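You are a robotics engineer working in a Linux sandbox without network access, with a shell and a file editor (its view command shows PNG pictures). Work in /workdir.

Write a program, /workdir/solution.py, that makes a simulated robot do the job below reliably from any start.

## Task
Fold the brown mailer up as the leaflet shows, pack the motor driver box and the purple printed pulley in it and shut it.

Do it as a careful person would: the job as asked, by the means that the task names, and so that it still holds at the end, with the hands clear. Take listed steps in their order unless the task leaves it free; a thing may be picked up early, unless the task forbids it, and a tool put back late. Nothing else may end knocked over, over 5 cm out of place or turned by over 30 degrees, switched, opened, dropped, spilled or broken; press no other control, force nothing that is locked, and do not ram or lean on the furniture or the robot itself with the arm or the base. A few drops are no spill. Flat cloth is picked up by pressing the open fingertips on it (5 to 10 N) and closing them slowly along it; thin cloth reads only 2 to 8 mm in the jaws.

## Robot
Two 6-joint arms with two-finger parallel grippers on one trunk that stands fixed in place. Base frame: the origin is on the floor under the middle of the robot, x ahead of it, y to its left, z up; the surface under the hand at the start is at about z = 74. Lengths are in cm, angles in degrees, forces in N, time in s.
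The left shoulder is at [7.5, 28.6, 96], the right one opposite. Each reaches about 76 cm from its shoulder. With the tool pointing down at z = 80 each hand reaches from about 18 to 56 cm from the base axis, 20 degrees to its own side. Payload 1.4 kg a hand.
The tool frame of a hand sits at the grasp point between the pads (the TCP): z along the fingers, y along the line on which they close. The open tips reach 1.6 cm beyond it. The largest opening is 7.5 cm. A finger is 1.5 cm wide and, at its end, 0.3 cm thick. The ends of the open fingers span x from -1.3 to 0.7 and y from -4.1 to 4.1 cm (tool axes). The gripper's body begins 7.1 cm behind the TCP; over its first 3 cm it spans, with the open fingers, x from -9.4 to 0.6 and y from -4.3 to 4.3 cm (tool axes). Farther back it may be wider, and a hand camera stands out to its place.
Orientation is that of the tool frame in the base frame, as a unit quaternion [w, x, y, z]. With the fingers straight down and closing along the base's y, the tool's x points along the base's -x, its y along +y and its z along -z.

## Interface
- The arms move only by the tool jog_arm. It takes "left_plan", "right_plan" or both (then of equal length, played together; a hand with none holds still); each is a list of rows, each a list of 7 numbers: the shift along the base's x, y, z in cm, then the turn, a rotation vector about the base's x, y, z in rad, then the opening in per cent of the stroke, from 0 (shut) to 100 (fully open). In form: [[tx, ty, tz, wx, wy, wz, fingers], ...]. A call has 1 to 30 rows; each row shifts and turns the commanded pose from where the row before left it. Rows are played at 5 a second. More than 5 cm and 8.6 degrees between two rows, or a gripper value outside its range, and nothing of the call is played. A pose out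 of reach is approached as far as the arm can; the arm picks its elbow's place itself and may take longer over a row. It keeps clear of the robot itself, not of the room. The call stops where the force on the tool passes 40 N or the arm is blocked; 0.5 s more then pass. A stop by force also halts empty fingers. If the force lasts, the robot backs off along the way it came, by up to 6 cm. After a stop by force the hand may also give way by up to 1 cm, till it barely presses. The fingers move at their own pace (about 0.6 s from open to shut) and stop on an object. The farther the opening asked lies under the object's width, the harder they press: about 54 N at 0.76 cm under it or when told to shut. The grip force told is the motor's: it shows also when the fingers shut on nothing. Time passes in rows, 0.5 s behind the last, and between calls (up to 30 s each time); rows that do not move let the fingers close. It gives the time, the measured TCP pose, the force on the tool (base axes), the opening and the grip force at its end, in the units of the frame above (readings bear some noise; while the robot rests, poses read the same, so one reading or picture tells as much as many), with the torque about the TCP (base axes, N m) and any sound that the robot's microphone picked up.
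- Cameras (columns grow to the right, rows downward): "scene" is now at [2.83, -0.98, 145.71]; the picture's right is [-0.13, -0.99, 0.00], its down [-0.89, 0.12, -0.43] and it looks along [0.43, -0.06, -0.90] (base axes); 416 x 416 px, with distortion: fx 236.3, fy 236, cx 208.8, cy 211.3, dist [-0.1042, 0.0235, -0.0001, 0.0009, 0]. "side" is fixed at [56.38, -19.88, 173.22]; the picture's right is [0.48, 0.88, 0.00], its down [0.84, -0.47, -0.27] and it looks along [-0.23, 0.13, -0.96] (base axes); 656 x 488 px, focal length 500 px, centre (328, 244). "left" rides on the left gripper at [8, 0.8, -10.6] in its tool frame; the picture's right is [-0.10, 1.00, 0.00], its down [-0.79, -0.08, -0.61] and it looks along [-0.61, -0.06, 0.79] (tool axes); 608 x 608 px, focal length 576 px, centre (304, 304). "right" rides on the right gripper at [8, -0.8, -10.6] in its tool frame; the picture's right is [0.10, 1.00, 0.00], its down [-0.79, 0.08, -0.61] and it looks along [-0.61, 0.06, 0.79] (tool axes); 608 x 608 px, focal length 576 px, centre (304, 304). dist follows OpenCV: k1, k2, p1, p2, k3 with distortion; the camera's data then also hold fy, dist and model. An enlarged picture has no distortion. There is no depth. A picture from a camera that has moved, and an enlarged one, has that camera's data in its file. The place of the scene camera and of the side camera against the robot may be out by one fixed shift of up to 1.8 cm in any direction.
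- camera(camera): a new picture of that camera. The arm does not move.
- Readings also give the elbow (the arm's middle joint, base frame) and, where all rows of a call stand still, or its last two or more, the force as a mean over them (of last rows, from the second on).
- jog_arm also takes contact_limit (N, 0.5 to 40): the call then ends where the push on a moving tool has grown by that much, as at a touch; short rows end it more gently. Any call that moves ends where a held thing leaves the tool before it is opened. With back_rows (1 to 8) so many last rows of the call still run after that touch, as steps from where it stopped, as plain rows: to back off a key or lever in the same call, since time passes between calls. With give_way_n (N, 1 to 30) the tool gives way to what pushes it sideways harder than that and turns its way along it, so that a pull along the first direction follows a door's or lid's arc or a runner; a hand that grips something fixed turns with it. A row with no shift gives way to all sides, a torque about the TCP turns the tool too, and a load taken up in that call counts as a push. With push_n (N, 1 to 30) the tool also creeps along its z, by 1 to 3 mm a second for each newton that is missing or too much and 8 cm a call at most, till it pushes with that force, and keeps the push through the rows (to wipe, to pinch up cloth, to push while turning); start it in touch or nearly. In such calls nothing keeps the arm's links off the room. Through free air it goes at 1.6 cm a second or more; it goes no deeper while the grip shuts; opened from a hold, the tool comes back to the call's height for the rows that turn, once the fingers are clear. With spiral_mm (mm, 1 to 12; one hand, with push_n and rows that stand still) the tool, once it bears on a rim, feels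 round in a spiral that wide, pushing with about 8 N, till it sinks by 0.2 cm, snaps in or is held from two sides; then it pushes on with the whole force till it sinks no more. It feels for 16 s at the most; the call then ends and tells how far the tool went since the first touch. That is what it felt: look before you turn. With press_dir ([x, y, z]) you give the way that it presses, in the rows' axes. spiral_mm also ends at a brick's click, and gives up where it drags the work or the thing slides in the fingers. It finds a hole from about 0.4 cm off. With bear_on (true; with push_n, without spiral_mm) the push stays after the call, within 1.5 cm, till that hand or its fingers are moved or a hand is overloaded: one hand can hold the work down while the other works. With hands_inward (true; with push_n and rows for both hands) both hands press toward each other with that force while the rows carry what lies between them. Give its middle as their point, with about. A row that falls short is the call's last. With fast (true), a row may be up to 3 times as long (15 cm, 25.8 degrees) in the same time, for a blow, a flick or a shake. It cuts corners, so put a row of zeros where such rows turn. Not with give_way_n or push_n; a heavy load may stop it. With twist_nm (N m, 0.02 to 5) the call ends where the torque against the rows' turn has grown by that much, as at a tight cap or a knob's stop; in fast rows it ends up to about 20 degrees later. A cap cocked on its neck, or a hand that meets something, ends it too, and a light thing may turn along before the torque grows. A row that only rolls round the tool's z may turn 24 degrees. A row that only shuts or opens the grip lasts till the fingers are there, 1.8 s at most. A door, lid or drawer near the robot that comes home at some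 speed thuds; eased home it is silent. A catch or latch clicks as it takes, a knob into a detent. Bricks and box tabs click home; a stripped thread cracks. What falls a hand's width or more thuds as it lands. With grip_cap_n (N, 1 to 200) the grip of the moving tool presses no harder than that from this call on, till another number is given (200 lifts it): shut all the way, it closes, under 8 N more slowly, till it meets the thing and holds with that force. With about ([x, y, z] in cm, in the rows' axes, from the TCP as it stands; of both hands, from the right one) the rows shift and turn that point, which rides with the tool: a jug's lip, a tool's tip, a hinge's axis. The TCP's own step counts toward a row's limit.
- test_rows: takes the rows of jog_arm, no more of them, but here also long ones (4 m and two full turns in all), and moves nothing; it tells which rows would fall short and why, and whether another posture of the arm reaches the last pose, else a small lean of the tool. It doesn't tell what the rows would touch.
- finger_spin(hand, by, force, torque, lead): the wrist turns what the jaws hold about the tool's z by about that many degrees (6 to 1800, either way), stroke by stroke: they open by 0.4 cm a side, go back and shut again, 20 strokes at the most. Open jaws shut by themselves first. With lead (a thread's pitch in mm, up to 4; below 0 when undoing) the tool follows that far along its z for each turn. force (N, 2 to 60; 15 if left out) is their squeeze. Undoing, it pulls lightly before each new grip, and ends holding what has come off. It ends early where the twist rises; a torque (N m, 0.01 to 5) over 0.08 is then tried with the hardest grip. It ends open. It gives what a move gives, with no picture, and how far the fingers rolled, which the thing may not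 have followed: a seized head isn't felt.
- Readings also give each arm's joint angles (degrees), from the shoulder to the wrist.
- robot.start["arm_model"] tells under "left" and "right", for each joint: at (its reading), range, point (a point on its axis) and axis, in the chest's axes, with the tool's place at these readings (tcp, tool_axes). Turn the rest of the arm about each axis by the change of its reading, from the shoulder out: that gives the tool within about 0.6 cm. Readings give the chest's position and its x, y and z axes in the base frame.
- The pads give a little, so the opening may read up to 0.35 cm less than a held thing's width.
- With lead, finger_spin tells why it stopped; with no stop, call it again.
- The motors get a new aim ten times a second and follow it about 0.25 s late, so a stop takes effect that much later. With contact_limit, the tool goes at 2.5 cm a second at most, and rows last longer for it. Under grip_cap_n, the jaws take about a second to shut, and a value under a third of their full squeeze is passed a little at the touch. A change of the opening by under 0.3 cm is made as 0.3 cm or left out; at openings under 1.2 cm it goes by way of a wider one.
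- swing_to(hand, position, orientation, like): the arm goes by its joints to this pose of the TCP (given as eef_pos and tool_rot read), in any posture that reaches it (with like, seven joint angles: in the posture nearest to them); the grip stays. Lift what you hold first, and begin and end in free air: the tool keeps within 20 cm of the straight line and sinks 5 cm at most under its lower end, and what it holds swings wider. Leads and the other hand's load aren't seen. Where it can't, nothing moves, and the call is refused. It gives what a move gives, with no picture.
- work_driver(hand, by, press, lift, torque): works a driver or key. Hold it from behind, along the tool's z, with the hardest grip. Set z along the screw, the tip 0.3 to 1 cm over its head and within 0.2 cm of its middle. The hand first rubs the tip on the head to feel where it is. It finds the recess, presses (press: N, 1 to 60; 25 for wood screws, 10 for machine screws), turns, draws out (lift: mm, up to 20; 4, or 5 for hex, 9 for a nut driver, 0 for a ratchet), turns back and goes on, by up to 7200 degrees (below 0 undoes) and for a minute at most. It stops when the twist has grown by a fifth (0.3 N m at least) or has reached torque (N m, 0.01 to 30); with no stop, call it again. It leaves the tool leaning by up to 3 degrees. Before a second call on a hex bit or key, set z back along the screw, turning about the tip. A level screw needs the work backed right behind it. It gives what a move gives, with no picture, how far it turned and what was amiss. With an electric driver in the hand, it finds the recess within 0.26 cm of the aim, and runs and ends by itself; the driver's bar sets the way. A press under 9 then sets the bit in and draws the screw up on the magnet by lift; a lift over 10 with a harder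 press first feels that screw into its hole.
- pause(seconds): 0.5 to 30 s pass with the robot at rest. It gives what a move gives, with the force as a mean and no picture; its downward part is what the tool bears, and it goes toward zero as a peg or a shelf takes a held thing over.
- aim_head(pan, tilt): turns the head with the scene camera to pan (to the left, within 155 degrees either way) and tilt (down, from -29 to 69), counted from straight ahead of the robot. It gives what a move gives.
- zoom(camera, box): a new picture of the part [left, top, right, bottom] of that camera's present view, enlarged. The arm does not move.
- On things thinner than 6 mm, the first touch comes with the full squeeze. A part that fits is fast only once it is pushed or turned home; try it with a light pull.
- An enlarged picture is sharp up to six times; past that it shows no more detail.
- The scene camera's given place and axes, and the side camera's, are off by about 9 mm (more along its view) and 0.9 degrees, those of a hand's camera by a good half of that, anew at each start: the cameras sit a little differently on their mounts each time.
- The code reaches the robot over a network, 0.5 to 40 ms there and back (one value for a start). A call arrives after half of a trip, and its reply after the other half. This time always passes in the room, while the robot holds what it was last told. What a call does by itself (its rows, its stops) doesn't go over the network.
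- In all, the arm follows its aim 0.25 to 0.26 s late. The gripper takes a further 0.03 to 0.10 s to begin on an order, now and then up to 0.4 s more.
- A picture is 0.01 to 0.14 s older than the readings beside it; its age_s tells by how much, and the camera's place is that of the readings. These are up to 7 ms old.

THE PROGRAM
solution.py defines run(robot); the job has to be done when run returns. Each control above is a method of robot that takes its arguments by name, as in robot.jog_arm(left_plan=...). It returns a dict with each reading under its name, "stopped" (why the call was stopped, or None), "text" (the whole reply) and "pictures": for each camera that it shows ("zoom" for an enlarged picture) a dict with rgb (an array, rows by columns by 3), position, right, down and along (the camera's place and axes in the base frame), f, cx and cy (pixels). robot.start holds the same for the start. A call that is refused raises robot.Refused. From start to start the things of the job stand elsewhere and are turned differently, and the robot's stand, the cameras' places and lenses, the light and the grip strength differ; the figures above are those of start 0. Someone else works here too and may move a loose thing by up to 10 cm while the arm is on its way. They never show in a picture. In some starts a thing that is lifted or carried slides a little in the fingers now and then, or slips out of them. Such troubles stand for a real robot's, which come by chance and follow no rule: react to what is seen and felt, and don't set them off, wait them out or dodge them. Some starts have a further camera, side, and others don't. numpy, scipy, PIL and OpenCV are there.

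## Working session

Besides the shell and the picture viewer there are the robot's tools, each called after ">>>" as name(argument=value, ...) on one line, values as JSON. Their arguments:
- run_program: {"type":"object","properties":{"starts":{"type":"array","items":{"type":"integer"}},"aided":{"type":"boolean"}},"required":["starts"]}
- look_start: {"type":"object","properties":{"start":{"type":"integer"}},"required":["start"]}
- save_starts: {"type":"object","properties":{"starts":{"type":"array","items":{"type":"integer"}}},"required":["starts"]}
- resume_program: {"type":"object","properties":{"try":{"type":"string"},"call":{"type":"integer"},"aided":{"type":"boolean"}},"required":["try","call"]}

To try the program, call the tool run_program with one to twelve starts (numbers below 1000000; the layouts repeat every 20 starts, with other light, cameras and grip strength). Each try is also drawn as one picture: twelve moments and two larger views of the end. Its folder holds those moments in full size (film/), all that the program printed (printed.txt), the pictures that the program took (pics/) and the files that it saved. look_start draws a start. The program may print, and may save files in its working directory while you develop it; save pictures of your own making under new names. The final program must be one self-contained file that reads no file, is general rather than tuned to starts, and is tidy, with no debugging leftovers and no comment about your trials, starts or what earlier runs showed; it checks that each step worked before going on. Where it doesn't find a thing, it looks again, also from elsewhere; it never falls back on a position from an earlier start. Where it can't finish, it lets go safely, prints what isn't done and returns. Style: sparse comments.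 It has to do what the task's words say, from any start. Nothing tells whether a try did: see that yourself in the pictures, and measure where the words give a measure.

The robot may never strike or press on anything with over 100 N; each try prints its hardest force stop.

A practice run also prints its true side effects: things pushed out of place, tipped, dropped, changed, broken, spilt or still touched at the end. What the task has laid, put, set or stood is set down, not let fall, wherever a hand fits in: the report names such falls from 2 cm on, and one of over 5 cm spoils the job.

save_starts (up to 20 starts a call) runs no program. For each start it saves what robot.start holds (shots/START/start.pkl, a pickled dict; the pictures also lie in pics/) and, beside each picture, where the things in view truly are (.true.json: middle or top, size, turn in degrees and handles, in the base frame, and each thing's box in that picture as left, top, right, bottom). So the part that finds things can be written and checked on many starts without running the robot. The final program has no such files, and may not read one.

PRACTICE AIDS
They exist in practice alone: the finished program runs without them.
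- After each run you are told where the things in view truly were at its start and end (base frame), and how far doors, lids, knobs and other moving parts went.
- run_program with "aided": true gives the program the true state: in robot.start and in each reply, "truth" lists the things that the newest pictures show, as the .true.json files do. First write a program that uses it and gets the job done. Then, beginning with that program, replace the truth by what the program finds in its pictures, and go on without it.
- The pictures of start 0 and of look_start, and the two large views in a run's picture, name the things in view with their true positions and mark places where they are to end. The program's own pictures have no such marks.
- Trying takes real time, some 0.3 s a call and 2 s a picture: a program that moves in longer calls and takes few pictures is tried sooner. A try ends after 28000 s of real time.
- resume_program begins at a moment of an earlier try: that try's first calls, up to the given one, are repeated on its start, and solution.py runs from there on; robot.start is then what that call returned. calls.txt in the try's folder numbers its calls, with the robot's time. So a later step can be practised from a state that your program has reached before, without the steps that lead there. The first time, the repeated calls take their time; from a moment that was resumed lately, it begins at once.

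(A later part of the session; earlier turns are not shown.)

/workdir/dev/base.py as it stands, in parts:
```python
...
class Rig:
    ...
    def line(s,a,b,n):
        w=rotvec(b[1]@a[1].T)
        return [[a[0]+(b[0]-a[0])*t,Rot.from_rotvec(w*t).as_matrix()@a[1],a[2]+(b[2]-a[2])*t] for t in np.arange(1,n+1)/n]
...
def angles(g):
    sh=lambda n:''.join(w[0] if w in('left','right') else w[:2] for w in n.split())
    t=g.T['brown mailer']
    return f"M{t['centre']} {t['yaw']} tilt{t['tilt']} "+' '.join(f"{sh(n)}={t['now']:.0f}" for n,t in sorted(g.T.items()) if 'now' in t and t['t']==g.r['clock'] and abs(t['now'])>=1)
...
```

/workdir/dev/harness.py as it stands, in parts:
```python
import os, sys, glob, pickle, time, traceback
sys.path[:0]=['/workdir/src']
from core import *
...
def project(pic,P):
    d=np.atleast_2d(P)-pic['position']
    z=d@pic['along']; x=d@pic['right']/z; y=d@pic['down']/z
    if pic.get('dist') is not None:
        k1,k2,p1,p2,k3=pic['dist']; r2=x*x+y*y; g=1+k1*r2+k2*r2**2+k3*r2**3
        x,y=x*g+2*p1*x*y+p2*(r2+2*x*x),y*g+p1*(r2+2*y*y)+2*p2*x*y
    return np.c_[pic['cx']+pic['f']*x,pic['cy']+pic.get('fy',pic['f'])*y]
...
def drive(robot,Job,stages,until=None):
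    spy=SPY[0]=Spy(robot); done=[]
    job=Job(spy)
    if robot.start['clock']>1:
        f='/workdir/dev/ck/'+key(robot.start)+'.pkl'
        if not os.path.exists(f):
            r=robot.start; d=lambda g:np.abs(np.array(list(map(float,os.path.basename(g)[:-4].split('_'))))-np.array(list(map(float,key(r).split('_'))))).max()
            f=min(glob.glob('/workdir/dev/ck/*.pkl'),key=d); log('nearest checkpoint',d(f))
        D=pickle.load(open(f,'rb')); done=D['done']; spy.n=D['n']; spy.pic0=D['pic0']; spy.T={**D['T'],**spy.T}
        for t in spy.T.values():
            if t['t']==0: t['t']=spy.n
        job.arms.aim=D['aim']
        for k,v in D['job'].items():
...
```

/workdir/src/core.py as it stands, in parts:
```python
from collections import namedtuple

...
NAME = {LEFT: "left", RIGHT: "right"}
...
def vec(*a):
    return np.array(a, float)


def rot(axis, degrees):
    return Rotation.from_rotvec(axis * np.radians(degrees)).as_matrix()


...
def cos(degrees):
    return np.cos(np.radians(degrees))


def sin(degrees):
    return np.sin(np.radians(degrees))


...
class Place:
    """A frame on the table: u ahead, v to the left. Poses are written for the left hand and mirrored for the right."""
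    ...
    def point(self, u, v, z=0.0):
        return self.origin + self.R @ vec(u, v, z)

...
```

>>> run_program(starts=[7,2,8], aided=true)

```text
start 7: the program ran to its end; ended at 51 s after 57 calls; force stops 0; side effects: none; picture: runs/021_start7/film.png
truly, at the start (base frame, cm): brown mailer middle [36.4, 7.1, 74.1], turned -90.0 degrees; motor driver box middle [51.8, 38.2, 74.9], turned -108.0 degrees; brown mailer inside top [36.8, 7.1, 74.3], turned -90.0 degrees; purple printed pulley middle [47.6, -22.8, 74.8], turned -163.0 degrees; teal t-shirt middle [61.9, -42.0, 77.5], its own corners (two of the hem, then the upper outer ends) [[53.8, -41.6, 74.2], [61.4, -39.7, 74.1], [63.5, -51.9, 74.1], [55.8, -34.7, 74.3]], the middle of its top edge [71.1, -47.3, 74.2], 17% lying open; napkin middle [59.6, 53.8, 76.2], its own corners [[49.9, 55.8, 75.0], [54.1, 45.5, 74.1], [56.6, 46.9, 74.1], [70.3, 63.3, 74.1]], 23% lying open; brown mailer left inner wall middle [36.4, 25.9, 74.1], turned to 0.0 degrees (shut 90.0, open 0.0); brown mailer left wall top middle [36.4, 22.7, 74.1], turned to 0.0 degrees (shut 90.0, open 0.0); brown mailer right inner wall middle [36.4, -11.7, 74.1], turned to 0.0 degrees (shut 90.0, open 0.0); brown mailer left outer wall middle [36.4, 19.4, 74.1], turned to -0.0 degrees (shut 90.0, open 0.0); brown mailer right wall top middle [36.4, -8.5, 74.1], turned to 0.0 degrees (shut 90.0, open 0.0); brown mailer left front ear middle [28.2, 18.5, 74.1], turned to -0.0 degrees (shut 90.0, open 0.0)
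truly, at the end (base frame, cm): brown mailer middle [36.4, 7.1, 74.1], turned -90.0 degrees; motor driver box middle [51.8, 38.2, 74.9], turned -108.0 degrees; brown mailer inside top [36.8, 7.1, 74.3], turned -90.0 degrees; purple printed pulley middle [47.6, -22.8, 74.8], turned -163.0 degrees; brown mailer left inner wall middle [36.4, 25.9, 74.1], turned to 0.0 degrees (shut 90.0, open 0.0); brown mailer left wall top middle [36.4, 22.7, 74.1], turned to 0.0 degrees (shut 90.0, open 0.0); brown mailer left front ear middle [28.2, 18.5, 74.1], turned to -0.0 degrees (shut 90.0, open 0.0); brown mailer left outer wall middle [36.4, 19.4, 74.1], turned to -0.0 degrees (shut 90.0, open 0.0); brown mailer left back ear middle [44.6, 18.5, 74.1], turned to 0.0 degrees (shut 90.0, open 0.0); brown mailer right inner wall middle [36.4, -11.7, 74.1], turned to 0.0 degrees (shut 90.0, open 0.0); teal t-shirt middle [61.9, -42.0, 77.5], its own corners (two of the hem, then the upper outer ends) [[53.8, -41.6, 74.2], [61.4, -39.7, 74.1], [63.5, -51.9, 74.1], [55.8, -34.7, 74.3]], the middle of its top edge [71.1, -47.3, 74.2], 17% lying open; brown mailer right wall top middle [36.4, -8.5, 74.1], turned to 0.0 degrees (shut 90.0, open 0.0); brown mailer front wall middle [28.0, 7.1, 74.1], turned to 0.0 degrees (shut 90.0, open 0.0); napkin middle [59.6, 53.8, 76.2], its own corners [[49.9, 55.8, 75.0], [54.1, 45.5, 74.1], [56.6, 46.9, 74.1], [70.3, 63.3, 74.1]], 23% lying open; brown mailer left lid wing middle [53.0, 17.4, 74.1], turned to 0.0 degrees (shut 90.0, open 0.0); brown mailer right front ear middle [28.1, -4.3, 74.1], turned to -0.0 degrees (shut 90.0, open 0.0)
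truly, parts that move: brown mailer left inner wall turns from 90 (shut) to 0 (open) degrees: 0 at the start, 0 to 0 on the way, 0 at the end; brown mailer left wall top turns from 90 (shut) to 0 (open) degrees: 0 at the start, 0 to 0 on the way, 0 at the end; brown mailer right inner wall turns from 90 (shut) to 0 (open) degrees: 0 at the start, 0 to 0 on the way, 0 at the end; brown mailer left outer wall turns from 90 (shut) to 0 (open) degrees: -0 at the start, -0 to -0 on the way, -0 at the end; brown mailer right wall top turns from 90 (shut) to 0 (open) degrees: 0 at the start, 0 to 0 on the way, 0 at the end; brown mailer left front ear turns from 90 (shut) to 0 (open) degrees: -0 at the start, -0 to -0 on the way, -0 at the end; brown mailer left back ear turns from 90 (shut) to 0 (open) degrees: 0 at the start, 0 to 0 on the way, 0 at the end; brown mailer front wall turns from 90 (shut) to 0 (open) degrees: 0 at the start, 0 to 0 on the way, 0 at the end

start 2: the program ran to its end; ended at 51 s after 55 calls; force stops 0; side effects: none; picture: runs/021_start2/film.png
truly, at the start (base frame, cm): brown mailer middle [35.9, -9.9, 74.1], turned -90.0 degrees; motor driver box middle [43.6, 28.6, 74.9], turned 94.0 degrees; brown mailer inside top [36.3, -9.9, 74.3], turned -90.0 degrees; purple printed pulley middle [47.7, -35.5, 74.8], turned 162.0 degrees; brown mailer left front ear middle [27.8, 1.5, 74.1], turned to -0.0 degrees (shut 90.0, open 0.0); brown mailer left wall top middle [36.0, 5.7, 74.1], turned to 0.0 degrees (shut 90.0, open 0.0); brown mailer left outer wall middle [36.0, 2.4, 74.1], turned to -0.0 degrees (shut 90.0, open 0.0); brown mailer left inner wall middle [36.0, 8.9, 74.1], turned to 0.0 degrees (shut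 90.0, open 0.0); brown mailer front wall middle [27.6, -9.9, 74.1], turned to 0.0 degrees (shut 90.0, open 0.0); brown mailer left back ear middle [44.2, 1.4, 74.1], turned to 0.0 degrees (shut 90.0, open 0.0); brown mailer back wall middle [44.3, -9.9, 74.1], turned to -0.0 degrees (shut 90.0, open 0.0); brown mailer right inner wall middle [35.9, -28.7, 74.1], turned to 0.0 degrees (shut 90.0, open 0.0); brown mailer right front ear middle [27.7, -21.3, 74.1], turned to -0.0 degrees (shut 90.0, open 0.0); brown mailer left lid wing middle [52.6, 0.4, 74.1], turned to 0.0 degrees (shut 90.0, open 0.0); teal t-shirt middle [61.9, -52.0, 77.5], its own corners (two of the hem, then the upper outer ends) [[53.8, -51.6, 74.2], [61.4, -49.7, 74.1], [63.5, -61.9, 74.1], [55.8, -44.7, 74.3]], the middle of its top edge [71.1, -57.3, 74.2], 17% lying open; brown mailer right wall top middle [35.9, -25.5, 74.1], turned to 0.0 degrees (shut 90.0, open 0.0)
truly, at the end (base frame, cm): brown mailer middle [35.9, -9.9, 74.1], turned -90.0 degrees; motor driver box middle [43.6, 28.6, 74.9], turned 94.0 degrees; brown mailer inside top [36.3, -9.9, 74.3], turned -90.0 degrees; purple printed pulley middle [47.7, -35.5, 74.8], turned 162.0 degrees; brown mailer right inner wall middle [35.9, -28.7, 74.1], turned to 0.0 degrees (shut 90.0, open 0.0); brown mailer right wall top middle [35.9, -25.5, 74.1], turned to 0.0 degrees (shut 90.0, open 0.0); brown mailer right front ear middle [27.7, -21.3, 74.1], turned to -0.0 degrees (shut 90.0, open 0.0); brown mailer right outer wall middle [35.9, -22.2, 74.1], turned to -0.0 degrees (shut 90.0, open 0.0); brown mailer right back ear middle [44.1, -21.3, 74.1], turned to 0.0 degrees (shut 90.0, open 0.0); brown mailer front wall middle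 [27.6, -9.9, 74.1], turned to 0.0 degrees (shut 90.0, open 0.0); napkin middle [59.6, 43.8, 76.2], its own corners [[49.9, 45.8, 75.0], [54.1, 35.5, 74.1], [56.6, 36.9, 74.1], [70.3, 53.3, 74.1]], 23% lying open; brown mailer right lid wing middle [52.5, -20.3, 74.1], turned to 0.0 degrees (shut 90.0, open 0.0); brown mailer left inner wall middle [36.0, 8.9, 74.1], turned to 0.0 degrees (shut 90.0, open 0.0); brown mailer back wall middle [44.3, -9.9, 74.1], turned to -0.0 degrees (shut 90.0, open 0.0); teal t-shirt middle [61.9, -52.0, 77.5], its own corners (two of the hem, then the upper outer ends) [[53.8, -51.6, 74.2], [61.4, -49.7, 74.1], [63.5, -61.9, 74.1], [55.8, -44.7, 74.3]], the middle of its top edge [71.1, -57.3, 74.2], 17% lying open; brown mailer left wall top middle [36.0, 5.7, 74.1], turned to 0.0 degrees (shut 90.0, open 0.0)
truly, parts that move: brown mailer left front ear turns from 90 (shut) to 0 (open) degrees: -0 at the start, -0 to -0 on the way, -0 at the end; brown mailer left wall top turns from 90 (shut) to 0 (open) degrees: 0 at the start, 0 to 0 on the way, 0 at the end; brown mailer left outer wall turns from 90 (shut) to 0 (open) degrees: -0 at the start, -0 to -0 on the way, -0 at the end; brown mailer left inner wall turns from 90 (shut) to 0 (open) degrees: 0 at the start, 0 to 0 on the way, 0 at the end; brown mailer front wall turns from 90 (shut) to 0 (open) degrees: 0 at the start, 0 to 0 on the way, 0 at the end; brown mailer left back ear turns from 90 (shut) to 0 (open) degrees: 0 at the start, 0 to 0 on the way, 0 at the end; brown mailer back wall turns from 90 (shut) to 0 (open) degrees: -0 at the start, -0 to -0 on the way, -0 at the end; brown mailer right inner wall turns from 90 (shut) to 0 (open) degrees: 0 at the start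, 0 to 0 on the way, 0 at the end

start 8: the program ran to its end; ended at 56 s after 63 calls; force stops 0; side effects: none; picture: runs/021_start8/film.png
truly, at the start (base frame, cm): brown mailer middle [32.0, 5.8, 74.1], turned -90.0 degrees; motor driver box middle [43.2, 34.7, 74.9], turned -47.0 degrees; brown mailer inside top [32.4, 5.8, 74.3], turned -90.0 degrees; purple printed pulley middle [44.1, -18.9, 74.8], turned 173.0 degrees; brown mailer right front ear middle [23.7, -5.5, 74.1], turned to -0.0 degrees (shut 90.0, open 0.0); brown mailer right outer wall middle [31.9, -6.5, 74.1], turned to -0.0 degrees (shut 90.0, open 0.0); brown mailer right wall top middle [31.9, -9.8, 74.1], turned to 0.0 degrees (shut 90.0, open 0.0); brown mailer right inner wall middle [31.9, -13.0, 74.1], turned to 0.0 degrees (shut 90.0, open 0.0); brown mailer front wall middle [23.7, 5.9, 74.1], turned to 0.0 degrees (shut 90.0, open 0.0); brown mailer right back ear middle [40.1, -5.6, 74.1], turned to 0.0 degrees (shut 90.0, open 0.0); brown mailer back wall middle [40.4, 5.7, 74.1], turned to -0.0 degrees (shut 90.0, open 0.0); brown mailer right lid wing middle [48.5, -4.7, 74.1], turned to 0.0 degrees (shut 90.0, open 0.0); brown mailer left front ear middle [23.9, 17.2, 74.1], turned to -0.0 degrees (shut 90.0, open 0.0); brown mailer left outer wall middle [32.1, 18.1, 74.1], turned to -0.0 degrees (shut 90.0, open 0.0); brown mailer lid middle [48.6, 5.7, 74.1], turned to -0.0 degrees (shut 90.0, open 0.0); brown mailer left back ear middle [40.3, 17.1, 74.1], turned to 0.0 degrees (shut 90.0, open 0.0)
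truly, at the end (base frame, cm): brown mailer middle [32.0, 5.8, 74.1], turned -90.0 degrees; motor driver box middle [43.2, 34.7, 74.9], turned -47.0 degrees; brown mailer inside top [32.4, 5.8, 74.3], turned -90.0 degrees; purple printed pulley middle [44.1, -18.9, 74.8], turned 173.0 degrees; brown mailer left inner wall middle [32.2, 24.6, 74.1], turned to 0.0 degrees (shut 90.0, open 0.0); brown mailer left wall top middle [32.1, 21.4, 74.1], turned to 0.0 degrees (shut 90.0, open 0.0); brown mailer left outer wall middle [32.1, 18.1, 74.1], turned to -0.0 degrees (shut 90.0, open 0.0); brown mailer left front ear middle [23.9, 17.2, 74.1], turned to -0.0 degrees (shut 90.0, open 0.0); brown mailer left back ear middle [40.3, 17.1, 74.1], turned to 0.0 degrees (shut 90.0, open 0.0); teal t-shirt middle [56.9, -37.0, 77.5], its own corners (two of the hem, then the upper outer ends) [[48.8, -36.6, 74.2], [56.4, -34.7, 74.1], [58.5, -46.9, 74.1], [50.8, -29.7, 74.3]], the middle of its top edge [66.1, -42.3, 74.2], 17% lying open; brown mailer right inner wall middle [31.9, -13.0, 74.1], turned to 0.0 degrees (shut 90.0, open 0.0); brown mailer right wall top middle [31.9, -9.8, 74.1], turned to 0.0 degrees (shut 90.0, open 0.0); napkin middle [54.6, 58.8, 76.2], its own corners [[44.9, 60.8, 75.0], [49.1, 50.5, 74.1], [51.6, 51.9, 74.1], [65.3, 68.3, 74.1]], 23% lying open; brown mailer left lid wing middle [48.7, 16.0, 74.1], turned to 0.0 degrees (shut 90.0, open 0.0); brown mailer right outer wall middle [31.9, -6.5, 74.1], turned to -0.0 degrees (shut 90.0, open 0.0); brown mailer right front ear middle [23.7, -5.5, 74.1], turned to -0.0 degrees (shut 90.0, open 0.0)
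truly, parts that move: brown mailer right front ear turns from 90 (shut) to 0 (open) degrees: -0 at the start, -0 to -0 on the way, -0 at the end; brown mailer right outer wall turns from 90 (shut) to 0 (open) degrees: -0 at the start, -0 to -0 on the way, -0 at the end; brown mailer right wall top turns from 90 (shut) to 0 (open) degrees: 0 at the start, 0 to 0 on the way, 0 at the end; brown mailer right inner wall turns from 90 (shut) to 0 (open) degrees: 0 at the start, 0 to 0 on the way, 0 at the end; brown mailer front wall turns from 90 (shut) to 0 (open) degrees: 0 at the start, 0 to 0 on the way, 0 at the end; brown mailer right back ear turns from 90 (shut) to 0 (open) degrees: 0 at the start, 0 to 0 on the way, 0 at the end; brown mailer back wall turns from 90 (shut) to 0 (open) degrees: -0 at the start, -0 to -0 on the way, -0 at the end; brown mailer right lid wing turns from 90 (shut) to 0 (open) degrees: 0 at the start, 0 to 0 on the way, 0 at the end
```

```bash
cd /workdir; ls runs | tail -3; cat runs/02[123]*/log.txt | cut -c1-220; python3 - <<'E'
import pickle,cv2,numpy as np,glob
D=pickle.load(open(glob.glob('runs/021*/D.pkl')[0],'rb'))
ims=[cv2.resize(v['pic']['rgb'][:,:,::-1],(220,220),interpolation=cv2.INTER_AREA) for v in D['views']]
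ims+=[ims[0]*0]*(-len(ims)%8)
cv2.imwrite('v/a.png',np.vstack([np.hstack(ims[i:i+8]) for i in range(0,len(ims),8)]))
print({k:v for k,v in D['views'][0]['pic'].items() if k!='rgb'})
E
```

```text
021_start2
021_start7
021_start8
 55 =data      M[35.9, -9.9, 74.1] 0 t0 
CK data call 55 clock 51 real 55
 57 =data      M[36.4, 7.1, 74.1] 0 t0 
CK data call 57 clock 51 real 57
 63 =data      M[32.0, 5.8, 74.1] 0 t0 
CK data call 63 clock 56 real 61
{'position': array([28.31,  8.63, 94.7 ]), 'right': array([ 0.0973,  0.9583, -0.2686]), 'down': array([0.8798, 0.0433, 0.4734]), 'along': array([ 0.4653, -0.2823, -0.8389]), 'f': 575.9, 'cx': 304.0, 'cy': 304.0, 'age_s': 0.034}
```

View /workdir/v/a.png

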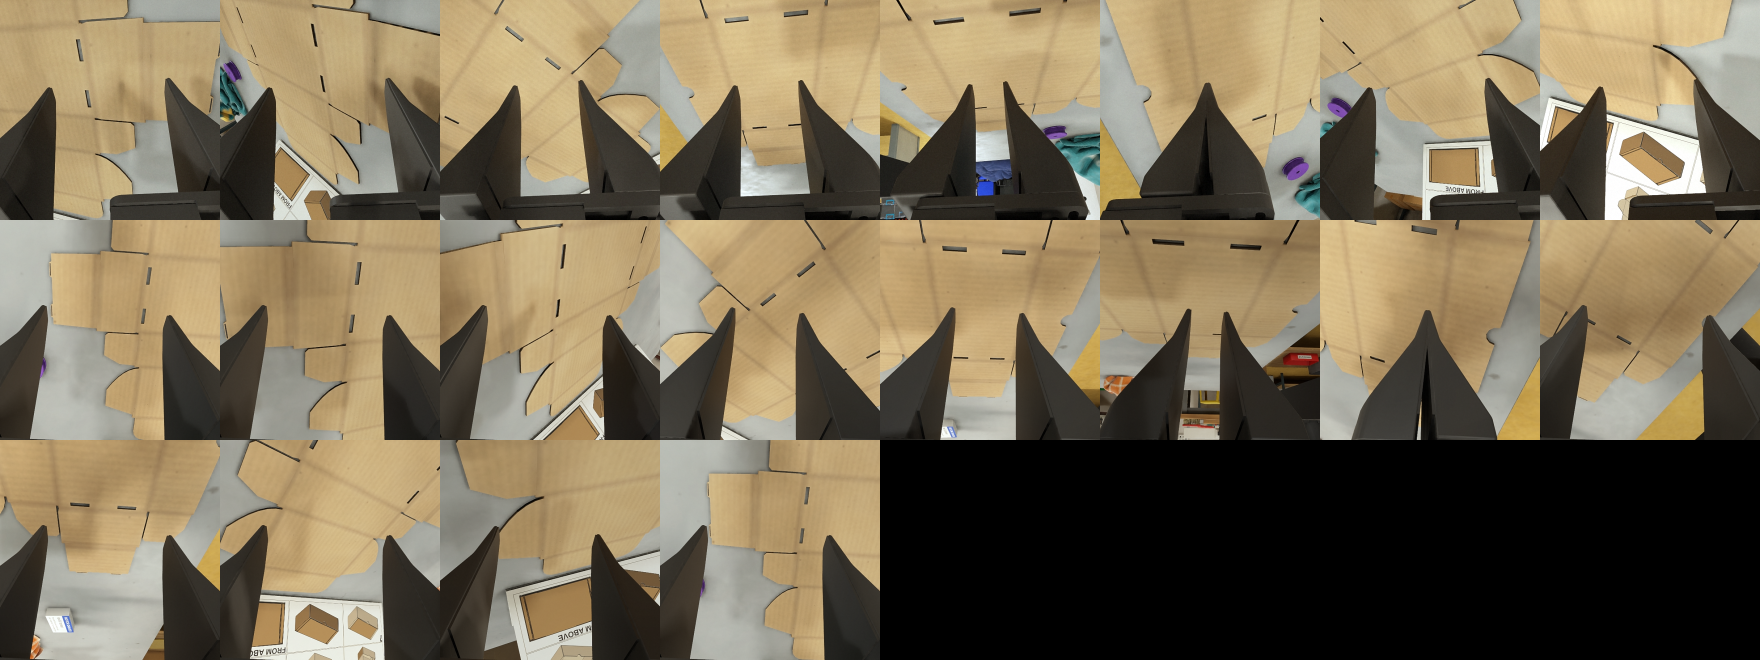

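```bash
cd /workdir; cat > dev/ortho.py <<'E'
import sys,pickle; sys.path[:0]=['/workdir/dev','/workdir/src']
from harness import *
from scipy import ndimage as ni
D=pickle.load(open(sys.argv[1],'rb')); t=D['truth']; b=Place(*t['centre'][:2],t['yaw']+90)
half=[(-11.28,0),(-11.28,9.0),(-11.05,9.0),(-10.95,11.4),(-9.3,13.9),(-6.0,13.9),(-5.6,13.5),(-5.6,9.4),(-5.55,9.9),(-5.55,15.24),(-5.15,15.24),(-4.85,21.4),(4.85,21.4),(5.15,15.24),(5.55,15.24),(5.55,9.9),(5.6,9.4),(5.6,13.5),(6,13.9),(9.3,13.9),(10.95,11.4),(11.05,9),(11.28,9),(11.28,8.2),(16,13.1),(19.4,13.1),(21,8.2),(21.73,8.2),(21.73,7.7),(25,7.7),(27,6),(27,0)]
K=40
def ortho(corr):
    dR=Rotation.from_rotvec(corr[3:]).as_matrix()
    uu,vv=np.meshgrid(np.arange(29,-13,-1/K),np.arange(23,-23,-1/K),indexing='ij')
    P=b.origin+np.c_[uu.ravel(),vv.ravel(),np.full(uu.size,0.28)]@b.R.T
    out=np.zeros(uu.shape+(3,),np.float32); wt=np.zeros(uu.shape,np.float32)
    for pic in D['tiles']+[D['all']]:
        p=dict(pic,position=pic['position']+corr[:3],right=dR@pic['right'],down=dR@pic['down'],along=dR@pic['along'])
        q=project(p,P).astype(np.float32).reshape(uu.shape+(2,))-0.5
        w=np.clip(np.minimum(q,415-q).min(2),0,30)*(1e-4 if pic is D['all'] else 1)
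        out+=cv2.remap(pic['rgb'],q[...,0],q[...,1],cv2.INTER_LINEAR)*w[...,None]; wt+=w
    return (out/np.maximum(wt,1e-9)[...,None]).astype(np.uint8)
pts=np.array(half+[(u,-v) for u,v in half[::-1]])
E_=[(a,c) for a,c in zip(pts,np.roll(pts,-1,0)) if np.linalg.norm(a-c)>3 and not (abs(a[0])<5.7 and abs(c[0])<5.7 and abs(a[0]-c[0])<.1) and not (11<min(a[0],c[0])<12 and abs(a[0]-c[0])>3)]
S=np.vstack([a+(c-a)*np.linspace(.2,.8,8)[:,None] for a,c in E_]); N=np.vstack([np.tile(vec(-(c-a)[1],(c-a)[0])/np.linalg.norm(c-a),(8,1)) for a,c in E_])
corr=np.zeros(6); pic=D['all']
def proj(corr,S):
    dR=Rotation.from_rotvec(corr[3:]).as_matrix()
    return project(dict(pic,position=pic['position']+corr[:3],right=dR@pic['right'],down=dR@pic['down'],along=dR@pic['along']),b.origin+np.c_[S,np.full(len(S),.28)]@b.R.T)
F=ni.gaussian_filter(pic['rgb'][...,0].astype(float)-pic['rgb'][...,2],0.8)
for rng in (3.5,2,1,.5,.4):
    ts=np.linspace(-rng,rng,81); q=np.stack([proj(corr,S+N*t) for t in ts],1)
    f=ni.map_coordinates(F,[q[...,1]-.5,q[...,0]-.5],order=1); g=-np.gradient(f,axis=1); k=g.argmax(1); Q=q[np.arange(len(S)),k]
    n=q[:,-1]-q[:,0]; n/=np.linalg.norm(n,axis=1)[:,None]; tg=proj(corr,S+N[:,::-1]*[1,-1]*.1)-proj(corr,S); n=tg[:,::-1]*[1,-1]; n/=np.linalg.norm(n,axis=1)[:,None]
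    r=least_squares(lambda c:np.r_[((proj(c,S)-Q)*n).sum(1),c[:3]/3,c[3:]/.05],corr,loss='cauchy',f_scale=rng*2); corr=r.x
print(corr[:3],np.degrees(corr[3:]),np.median(np.abs(r.fun)))
im=ortho(corr)[:,:,::-1].copy(); pickle.dump(im,open('/workdir/v/ortho.pkl','wb'))
fold=((im[:,:23*K].astype(float)+im[:,:23*K-1:-1])/2).astype(np.uint8)
for u in range(-12,29):
    cv2.line(fold,(0,(29-u)*K),(23*K,(29-u)*K),(255,0,0) if u%5==0 else (200,160,120),1); cv2.putText(fold,str(u),(0,(29-u)*K-2),0,.45,(0,0,0))
for v in range(23):
    cv2.line(fold,((23-v)*K,0),((23-v)*K,42*K),(255,0,0) if v%5==0 else (200,160,120),1); cv2.putText(fold,str(v),((23-v)*K+2,12),0,.45,(0,0,0))
cv2.imwrite('/workdir/v/a.png',fold)
F=ni.gaussian_filter(im[...,2].astype(float)-im[...,0],1.5); m=(F>(np.median(F[29*K-40:29*K+40,23*K-40:23*K+40])+np.median(F[100:200,:100]))/2).astype(np.uint8)
cs,_=cv2.findContours(m,cv2.RETR_CCOMP,cv2.CHAIN_APPROX_NONE)
for c in sorted(cs,key=lambda c:-cv2.contourArea(c))[:7]:
    p=cv2.approxPolyDP(c,2.2,True)[:,0]; print(' '.join(f'({29-y/K:.2f},{23-x/K:.2f})' for x,y in p)[:1900])
E
python3 dev/ortho.py runs/021_start2/D.pkl
```

```text
[-2.92 -1.28 -0.76] [-0.24 -1.1  -0.2 ] 0.35729683333548856
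(3.77,21.62) (3.55,21.55) (2.27,21.55) (2.02,21.65) (1.62,21.40) (-1.60,21.40) (-1.90,21.65) (-2.27,21.52) (-3.35,21.52) (-3.60,21.65) (-3.88,21.40) (-4.55,21.40) (-4.70,21.32) (-5.02,15.28) (-5.15,15.18) (-5.42,15.15) (-5.48,15.05) (-5.45,9.80) (-5.33,9.38) (-5.48,9.00) (-5.65,9.07) (-5.60,13.35) (-6.02,13.82) (-9.38,13.80) (-10.77,11.35) (-10.95,9.10) (-11.15,8.88) (-11.15,1.20) (-10.60,0.95) (-10.27,0.65) (-10.08,-0.05) (-10.25,-0.57) (-10.60,-0.90) (-11.05,-1.02) (-11.17,-1.15) (-11.15,-8.85) (-10.98,-9.02) (-10.80,-11.25) (-9.38,-13.75) (-6.02,-13.77) (-5.62,-13.38) (-5.65,-9.02) (-5.58,-8.95) (-5.42,-9.00) (-5.35,-9.40) (-5.48,-9.77) (-5.45,-15.02) (-5.15,-15.10) (-5.02,-15.25) (-4.75,-21.20) (-4.65,-21.33) (-3.85,-21.35) (-3.60,-21.58) (-3.33,-21.48) (-1.88,-21.55) (-1.62,-21.35) (1.73,-21.38) (2.05,-21.60) (2.27,-21.50) (3.75,-21.58) (4.02,-21.38) (4.82,-21.35) (5.00,-19.52) (5.15,-15.33) (5.25,-15.17) (5.52,-15.12) (5.60,-15.02) (5.60,-13.52) (5.68,-13.17) (5.85,-13.50) (6.10,-13.75) (6.35,-13.85) (9.57,-13.80) (10.95,-11.45) (11.12,-9.08) (11.35,-8.85) (11.45,-8.25) (11.65,-8.32) (11.77,-8.93) (12.02,-9.52) (12.73,-10.58) (13.65,-11.48) (15.20,-12.58) (15.90,-13.00) (16.25,-13.10) (19.25,-13.10) (19.50,-12.90) (21.10,-8.38) (21.23,-8.25) (21.80,-8.18) (21.90,-7.77) (22.07,-7.68) (25.05,-7.70) (25.80,-7.52) (26.38,-7.18) (27.00,-6.32) (27.15,-5.60) (27.18,5.20) (27.00,6.27) (26.60,6.93) (25.75,7.53) (24.65,7.70) (22.10,7.68) (21.90,7.80) (21.77,8.20) (21.23,8.28) (21.07,8.47) (19.50,12.93) (19.27,13.10) (16.12,13.10) (14.82,12.35) (13.70,11.53) (12.77,10.65) (12.18,9.82) (11.82,9.07) (11.70,8.40) (11.52,8.25) (11.40,8.38) (11.38,8.85) (11.10,9.22) (10.95,11.45) (9.60,13.80) (9.35,13.88) (6.27,13.85) (5.82,13.43) (5.82,9.18) (5.75,9.03) (5.55,9.03) (5.45,9.38) (5.62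,9.90) (5.60,15.00) (5.52,15.15) (5.30,15.18) (5.15,15.32) (4.90,21.27) (4.80,21.40) (4.00,21.43
(-1.60,8.45) (-1.75,8.35) (-3.75,8.35) (-3.90,8.50) (-3.90,8.75) (-3.75,8.88) (-1.75,8.88) (-1.62,8.80)
(4.05,8.75) (4.05,8.47) (3.88,8.35) (1.90,8.35) (1.75,8.47) (1.75,8.75) (1.90,8.88) (3.90,8.88)
(4.05,-8.60) (4.02,-8.75) (3.88,-8.82) (1.93,-8.82) (1.77,-8.73) (1.75,-8.50) (1.93,-8.32) (3.93,-8.35) (4.02,-8.43)
(-1.60,-8.48) (-1.60,-8.70) (-1.70,-8.80) (-3.77,-8.80) (-3.90,-8.65) (-3.88,-8.40) (-3.77,-8.32) (-1.75,-8.32)
(5.65,-8.95) (5.80,-9.10) (5.80,-12.55) (5.73,-12.70) (5.80,-12.95) (5.70,-13.12) (5.62,-12.98) (5.62,-9.85) (5.45,-9.27) (5.50,-9.05)
```

```bash
cd /workdir; cat > src/card.py <<'E'
from core import *

THICK = 0.28
WALL_U, SIDE_V, EAR_V, WING_V = 5.39, 9.33, 9.0, 8.2
HEIGHT, LID_U, TUCK_U, TOP_V, INNER_V, EDGE_V = 5.88, 11.28, 21.73, 15.21, 15.87, 21.38


def blank_panels():
    """name: (parent, a point of its crease, the way it extends from there, outline), all in the flat blank."""
    def both(half):
        return half + [(u, -v) for u, v in half[::-1]]

    def across(half):
        return half + [(-u, v) for u, v in half[::-1]]

    notch = [(-11.23 + 1.12 * cos(a), 1.12 * sin(a)) for a in (15, 45, 70, 90)]
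    corner = [(24.9 + 2.2 * sin(a), 5.5 + 2.2 * cos(a)) for a in (0, 30, 60, 90)]
    ear = [(5.71, 9.0), (5.71, 13.4), (6.1, 13.82), (9.47, 13.82), (10.87, 11.38), (11.05, 9.0)]
    wing = [(11.58, 8.2), (11.72, 8.97), (12.05, 9.7), (12.68, 10.62), (13.6, 11.5), (16.0, 13.1), (19.35, 13.1), (21.1, 8.2)]
    panels = {"base": (None, None, None, both([(-WALL_U, SIDE_V), (WALL_U, SIDE_V)])),
              "front": ("base", (-WALL_U, 0), (-1, 0), both(notch + [(-11.23, EAR_V), (-WALL_U, EAR_V)])),
              "back": ("base", (WALL_U, 0), (1, 0), both([(WALL_U, EAR_V), (LID_U, EAR_V)])),
              "lid": ("back", (LID_U, 0), (1, 0), both([(LID_U, WING_V), (TUCK_U, WING_V)])),
              "tuck": ("lid", (TUCK_U, 0), (1, 0), both([(TUCK_U, 7.7)] + corner))}
    for s in NAME:
        for name, parent, v, outline in (
                ("front ear", "front", EAR_V, [(-u, v) for u, v in ear]), ("back ear", "back", EAR_V, ear),
                ("wing", "lid", WING_V, wing),
                ("outer", "base", SIDE_V, across([(WALL_U, SIDE_V), (5.53, 9.83), (5.53, TOP_V)])),
                ("top", ("outer", s), TOP_V, across([(5.09, TOP_V), (5.07, INNER_V)])),
                ("inner", ("top", s), INNER_V, across([(5.07, INNER_V), (4.76, EDGE_V), (3.95, EDGE_V), (3.7, 21.62),
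                                                       (1.95, 21.62), (1.7, EDGE_V)]))):
            panels[name, s] = (parent, (0, s * v), (0, s), [(u, s * v) for u, v in outline])
    return panels


PANELS = blank_panels()
SLOTS = [[(a * u, s * v) for u, v in ((1.67, 8.34), (3.97, 8.34), (3.97, 8.85), (1.67, 8.85))] for a in (1, -1) for s in NAME]


def inside(outline, uv):
    a = np.array(outline)
    b = np.roll(a, -1, 0)
    u, v = uv[:, :1], uv[:, 1:2]
    crossing = a[:, 0] + (v - a[:, 1]) * (b[:, 0] - a[:, 0]) / (b[:, 1] - a[:, 1] + 1e-12)
    return (((a[:, 1] > v) != (b[:, 1] > v)) & (u < crossing)).sum(1) % 2 == 1


def rim_points():
    """Points along the panels' rims: panel, place, outward normal, and the panel beyond (-1 at a cut edge)."""
    rows = []
    loops = [(i, p[3]) for i, p in enumerate(PANELS.values())] + [(0, slot) for slot in SLOTS]
    for k, (i, loop) in enumerate(loops):
        for a, b in zip(np.array(loop), np.roll(loop, -1, 0)):
            length = np.linalg.norm(b - a)
            normal = vec(b[1] - a[1], a[0] - b[0]) / length
            if inside(loop, ((a + b) / 2 + 0.02 * normal)[None])[0] != (k >= len(PANELS)):
                normal = -normal
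            n = int(np.ceil(length / 0.6))
            rows += [[i, *(a + (b - a) * (j + 0.5) / n), *normal] for j in range(n)]
    rows = np.array(rows)
    beyond = np.full(len(rows), -1)
    probe = rows[:, 1:3] + 0.03 * rows[:, 3:5]
    for i, panel in enumerate(PANELS.values()):
        beyond[inside(panel[3], probe) & (rows[:, 0] != i)] = i
    return rows[:, 0].astype(int), rows[:, 1:3], rows[:, 3:5], beyond


RIM_PANEL, RIM_AT, RIM_OUT, RIM_BEYOND = rim_points()


class Card:
    """The mailer as it stands: its place on the table and the angle of each crease."""

    def __init__(self, x, y, yaw, angles=None):
        self.place, self.angles = Place(x, y, yaw), {name: (angles or {}).get(name, 0.0) for name in PANELS}
        frames = {}
        for name, (parent, at, out, _) in PANELS.items():
            if parent is None:
                frames[name] = (self.place.R, self.place.origin + THICK / 2 * Z)
                continue
            R, t = frames[parent]
            turn = rot(vec(out[1], -out[0], 0), self.angles[name])
            frames[name] = (R @ turn, t + R @ (vec(*at, 0) - turn @ vec(*at, 0)))
        self.R = np.array([f[0] for f in frames.values()])
        self.t = np.array([f[1] for f in frames.values()])

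    def changed(self, by=(0, 0, 0), angles=None):
        x, y = self.place.origin[:2]
        return Card(x + by[0], y + by[1], self.place.yaw + by[2], {**self.angles, **(angles or {})})

    def points(self, panel, uvz):
        return np.einsum("nij,nj->ni", self.R[panel], uvz) + self.t[panel]

    def hits(self, eye, points):
        """For each ray from the eye through a point, and each panel: how far along the ray it is met (inf if not)."""
        out = np.full((len(points), len(PANELS)), np.inf)
        for i, panel in enumerate(PANELS.values()):
            o, d = (eye - self.t[i]) @ self.R[i], (points - eye) @ self.R[i]
            along = -o[2] / (d[:, 2] + 1e-12)
            met = inside(panel[3], o[:2] + d[:, :2] * along[:, None]) & (along > 0)
            out[met, i] = along[met]
        return out
E
cat > src/view.py <<'E'
from card import *


class View:
    """A picture without distortion, with the place of its camera."""

    def __init__(self, picture):
        self.rgb = np.asarray(picture["rgb"])
        self.f, self.centre = picture["f"], vec(picture["cx"], picture["cy"]) - 0.5
        self.eye = vec(*picture["position"])
        u, _, vt = np.linalg.svd(np.array([picture["right"], picture["down"], picture["along"]], float))
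        self.axes = u @ vt
        self.smooth = cv2.GaussianBlur(self.rgb.astype(np.float32), (0, 0), 0.9)

    def moved(self, shift, turn):
        other = copy.copy(self)
        other.eye, other.axes = self.eye + shift, self.axes @ Rotation.from_rotvec(turn).as_matrix().T
        return other

    def project(self, points):
        d = (np.atleast_2d(points) - self.eye) @ self.axes.T
        return self.centre + self.f * d[:, :2] / np.maximum(d[:, 2:], 0.1)

    def on_plane(self, pixels, z):
        d = np.c_[(np.atleast_2d(pixels) - self.centre) / self.f, np.ones(len(np.atleast_2d(pixels)))] @ self.axes
        return self.eye + d * ((z - self.eye[2]) / d[:, 2:])

    def colours(self, pixels):
        pixels = pixels.astype(np.float32)
        return cv2.remap(self.smooth, pixels[..., 0], pixels[..., 1], cv2.INTER_LINEAR, borderValue=(np.nan,) * 3)

    def brown(self, colours=None):
        r, g, b = np.moveaxis(self.smooth if colours is None else colours, -1, 0)
        return r, g, b
E
sed -i 's/^from collections import namedtuple/import copy\nfrom collections import namedtuple/' src/core.py
python3 - <<'E'
import pickle,glob,numpy as np,sys,cv2
sys.path[:0]=['/workdir/dev','/workdir/src']
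from view import *
import json
# colour statistics of card / table in all saved scene pictures
for s in range(20):
    st=pickle.load(open(f'/workdir/shots/{s}/start.pkl','rb')); o=f'{s:2d}'
    T={t['name']:t for f in glob.glob(f'/workdir/shots/{s}/pics/*.true.json') for t in json.load(open(f))['things']}
    t=T['brown mailer']; b=Place(*t['centre'][:2],t['yaw']+90)
    from harness import project
    for cam in('scene','left','right'):
        pic=st['pictures'][cam]; im=pic['rgb']; 
        def med(P):
            q=project(pic,np.array(P)).round().astype(int); ok=(q>=0).all(1)&(q<im.shape[0]).all(1)
            if ok.sum()<3: return None
            c=im[q[ok,1],q[ok,0]].astype(int); c=c[c.sum(1)>200]
            return np.median(c,0).astype(int) if len(c) else None
        o+=f" {cam[0]} {med([b.point(u,v) for u in range(-6,20,3) for v in(-4,0,4)])} {med([b.point(u,v) for u in (-11,12,16,20) for v in(-21,-19,19,21)])}"
    print(o)
E
```

```text
 0 s [230 205 149] [156 155 144] l [218 185 136] [204 201 191] r [225 191 137] [164 161 150]
 1 s [196 170 132] [162 167 171] l [178 151 114] [160 165 163] r [165 148 115] [130 135 140]
 2 s [211 180 128] [172 168 156] l [196 173 125] [176 181 171] r None None
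 3 s [215 176 128] [181 178 176] l None [202 192 185] r None None
 4 s [191 154 111] [143 138 130] l [207 167 120] [182 173 167] r [220 189 140] [146 144 140]
 5 s [200 172 128] [171 172 172] l None [147 150 150] r None None
 6 s [227 196 141] [170 171 164] l [238 205 151] [230 240 252] r [184 158 116] [152 148 140]
 7 s [161 139 103] [136 141 141] l None None r None None
 8 s [174 145 104] [164 166 162] l None [176 169 161] r [174 140  97] [169 165 159]
 9 s [184 159 112] [128 130 122] l [158 136  97] [148 151 146] r [194 168 122] [145 145 139]
10 s [190 156 109] [134 130 121] l [180 153 112] [157 159 156] r None [141 136 130]
11 s [217 176 127] [189 179 172] l None None r None None
12 s [177 146 111] [140 140 141] l [218 184 145] [181 180 186] r [162 140 114] None
13 s [173 144 105] [136 136 134] l [192 160 114] [150 147 139] r [163 139 101] [144 150 149]
14 s [201 165 116] [175 172 163] l None [138 138 130] r None None
15 s [197 165 127] [162 163 166] l None None r None [79 76 76]
16 s [245 207 151] [174 169 160] l [228 191 141] [210 208 203] r [185 162 122] [155 161 163]
17 s [181 154 111] [154 158 152] l [166 136  94] [141 137 127] r None None
18 s [166 140 100] [127 129 127] l [177 152 111] [159 162 157] r [135 106  76] [122 118 118]
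19 s [186 155 112] [154 152 146] l [182 146 102] [155 151 145] r None [162 161 154]
```

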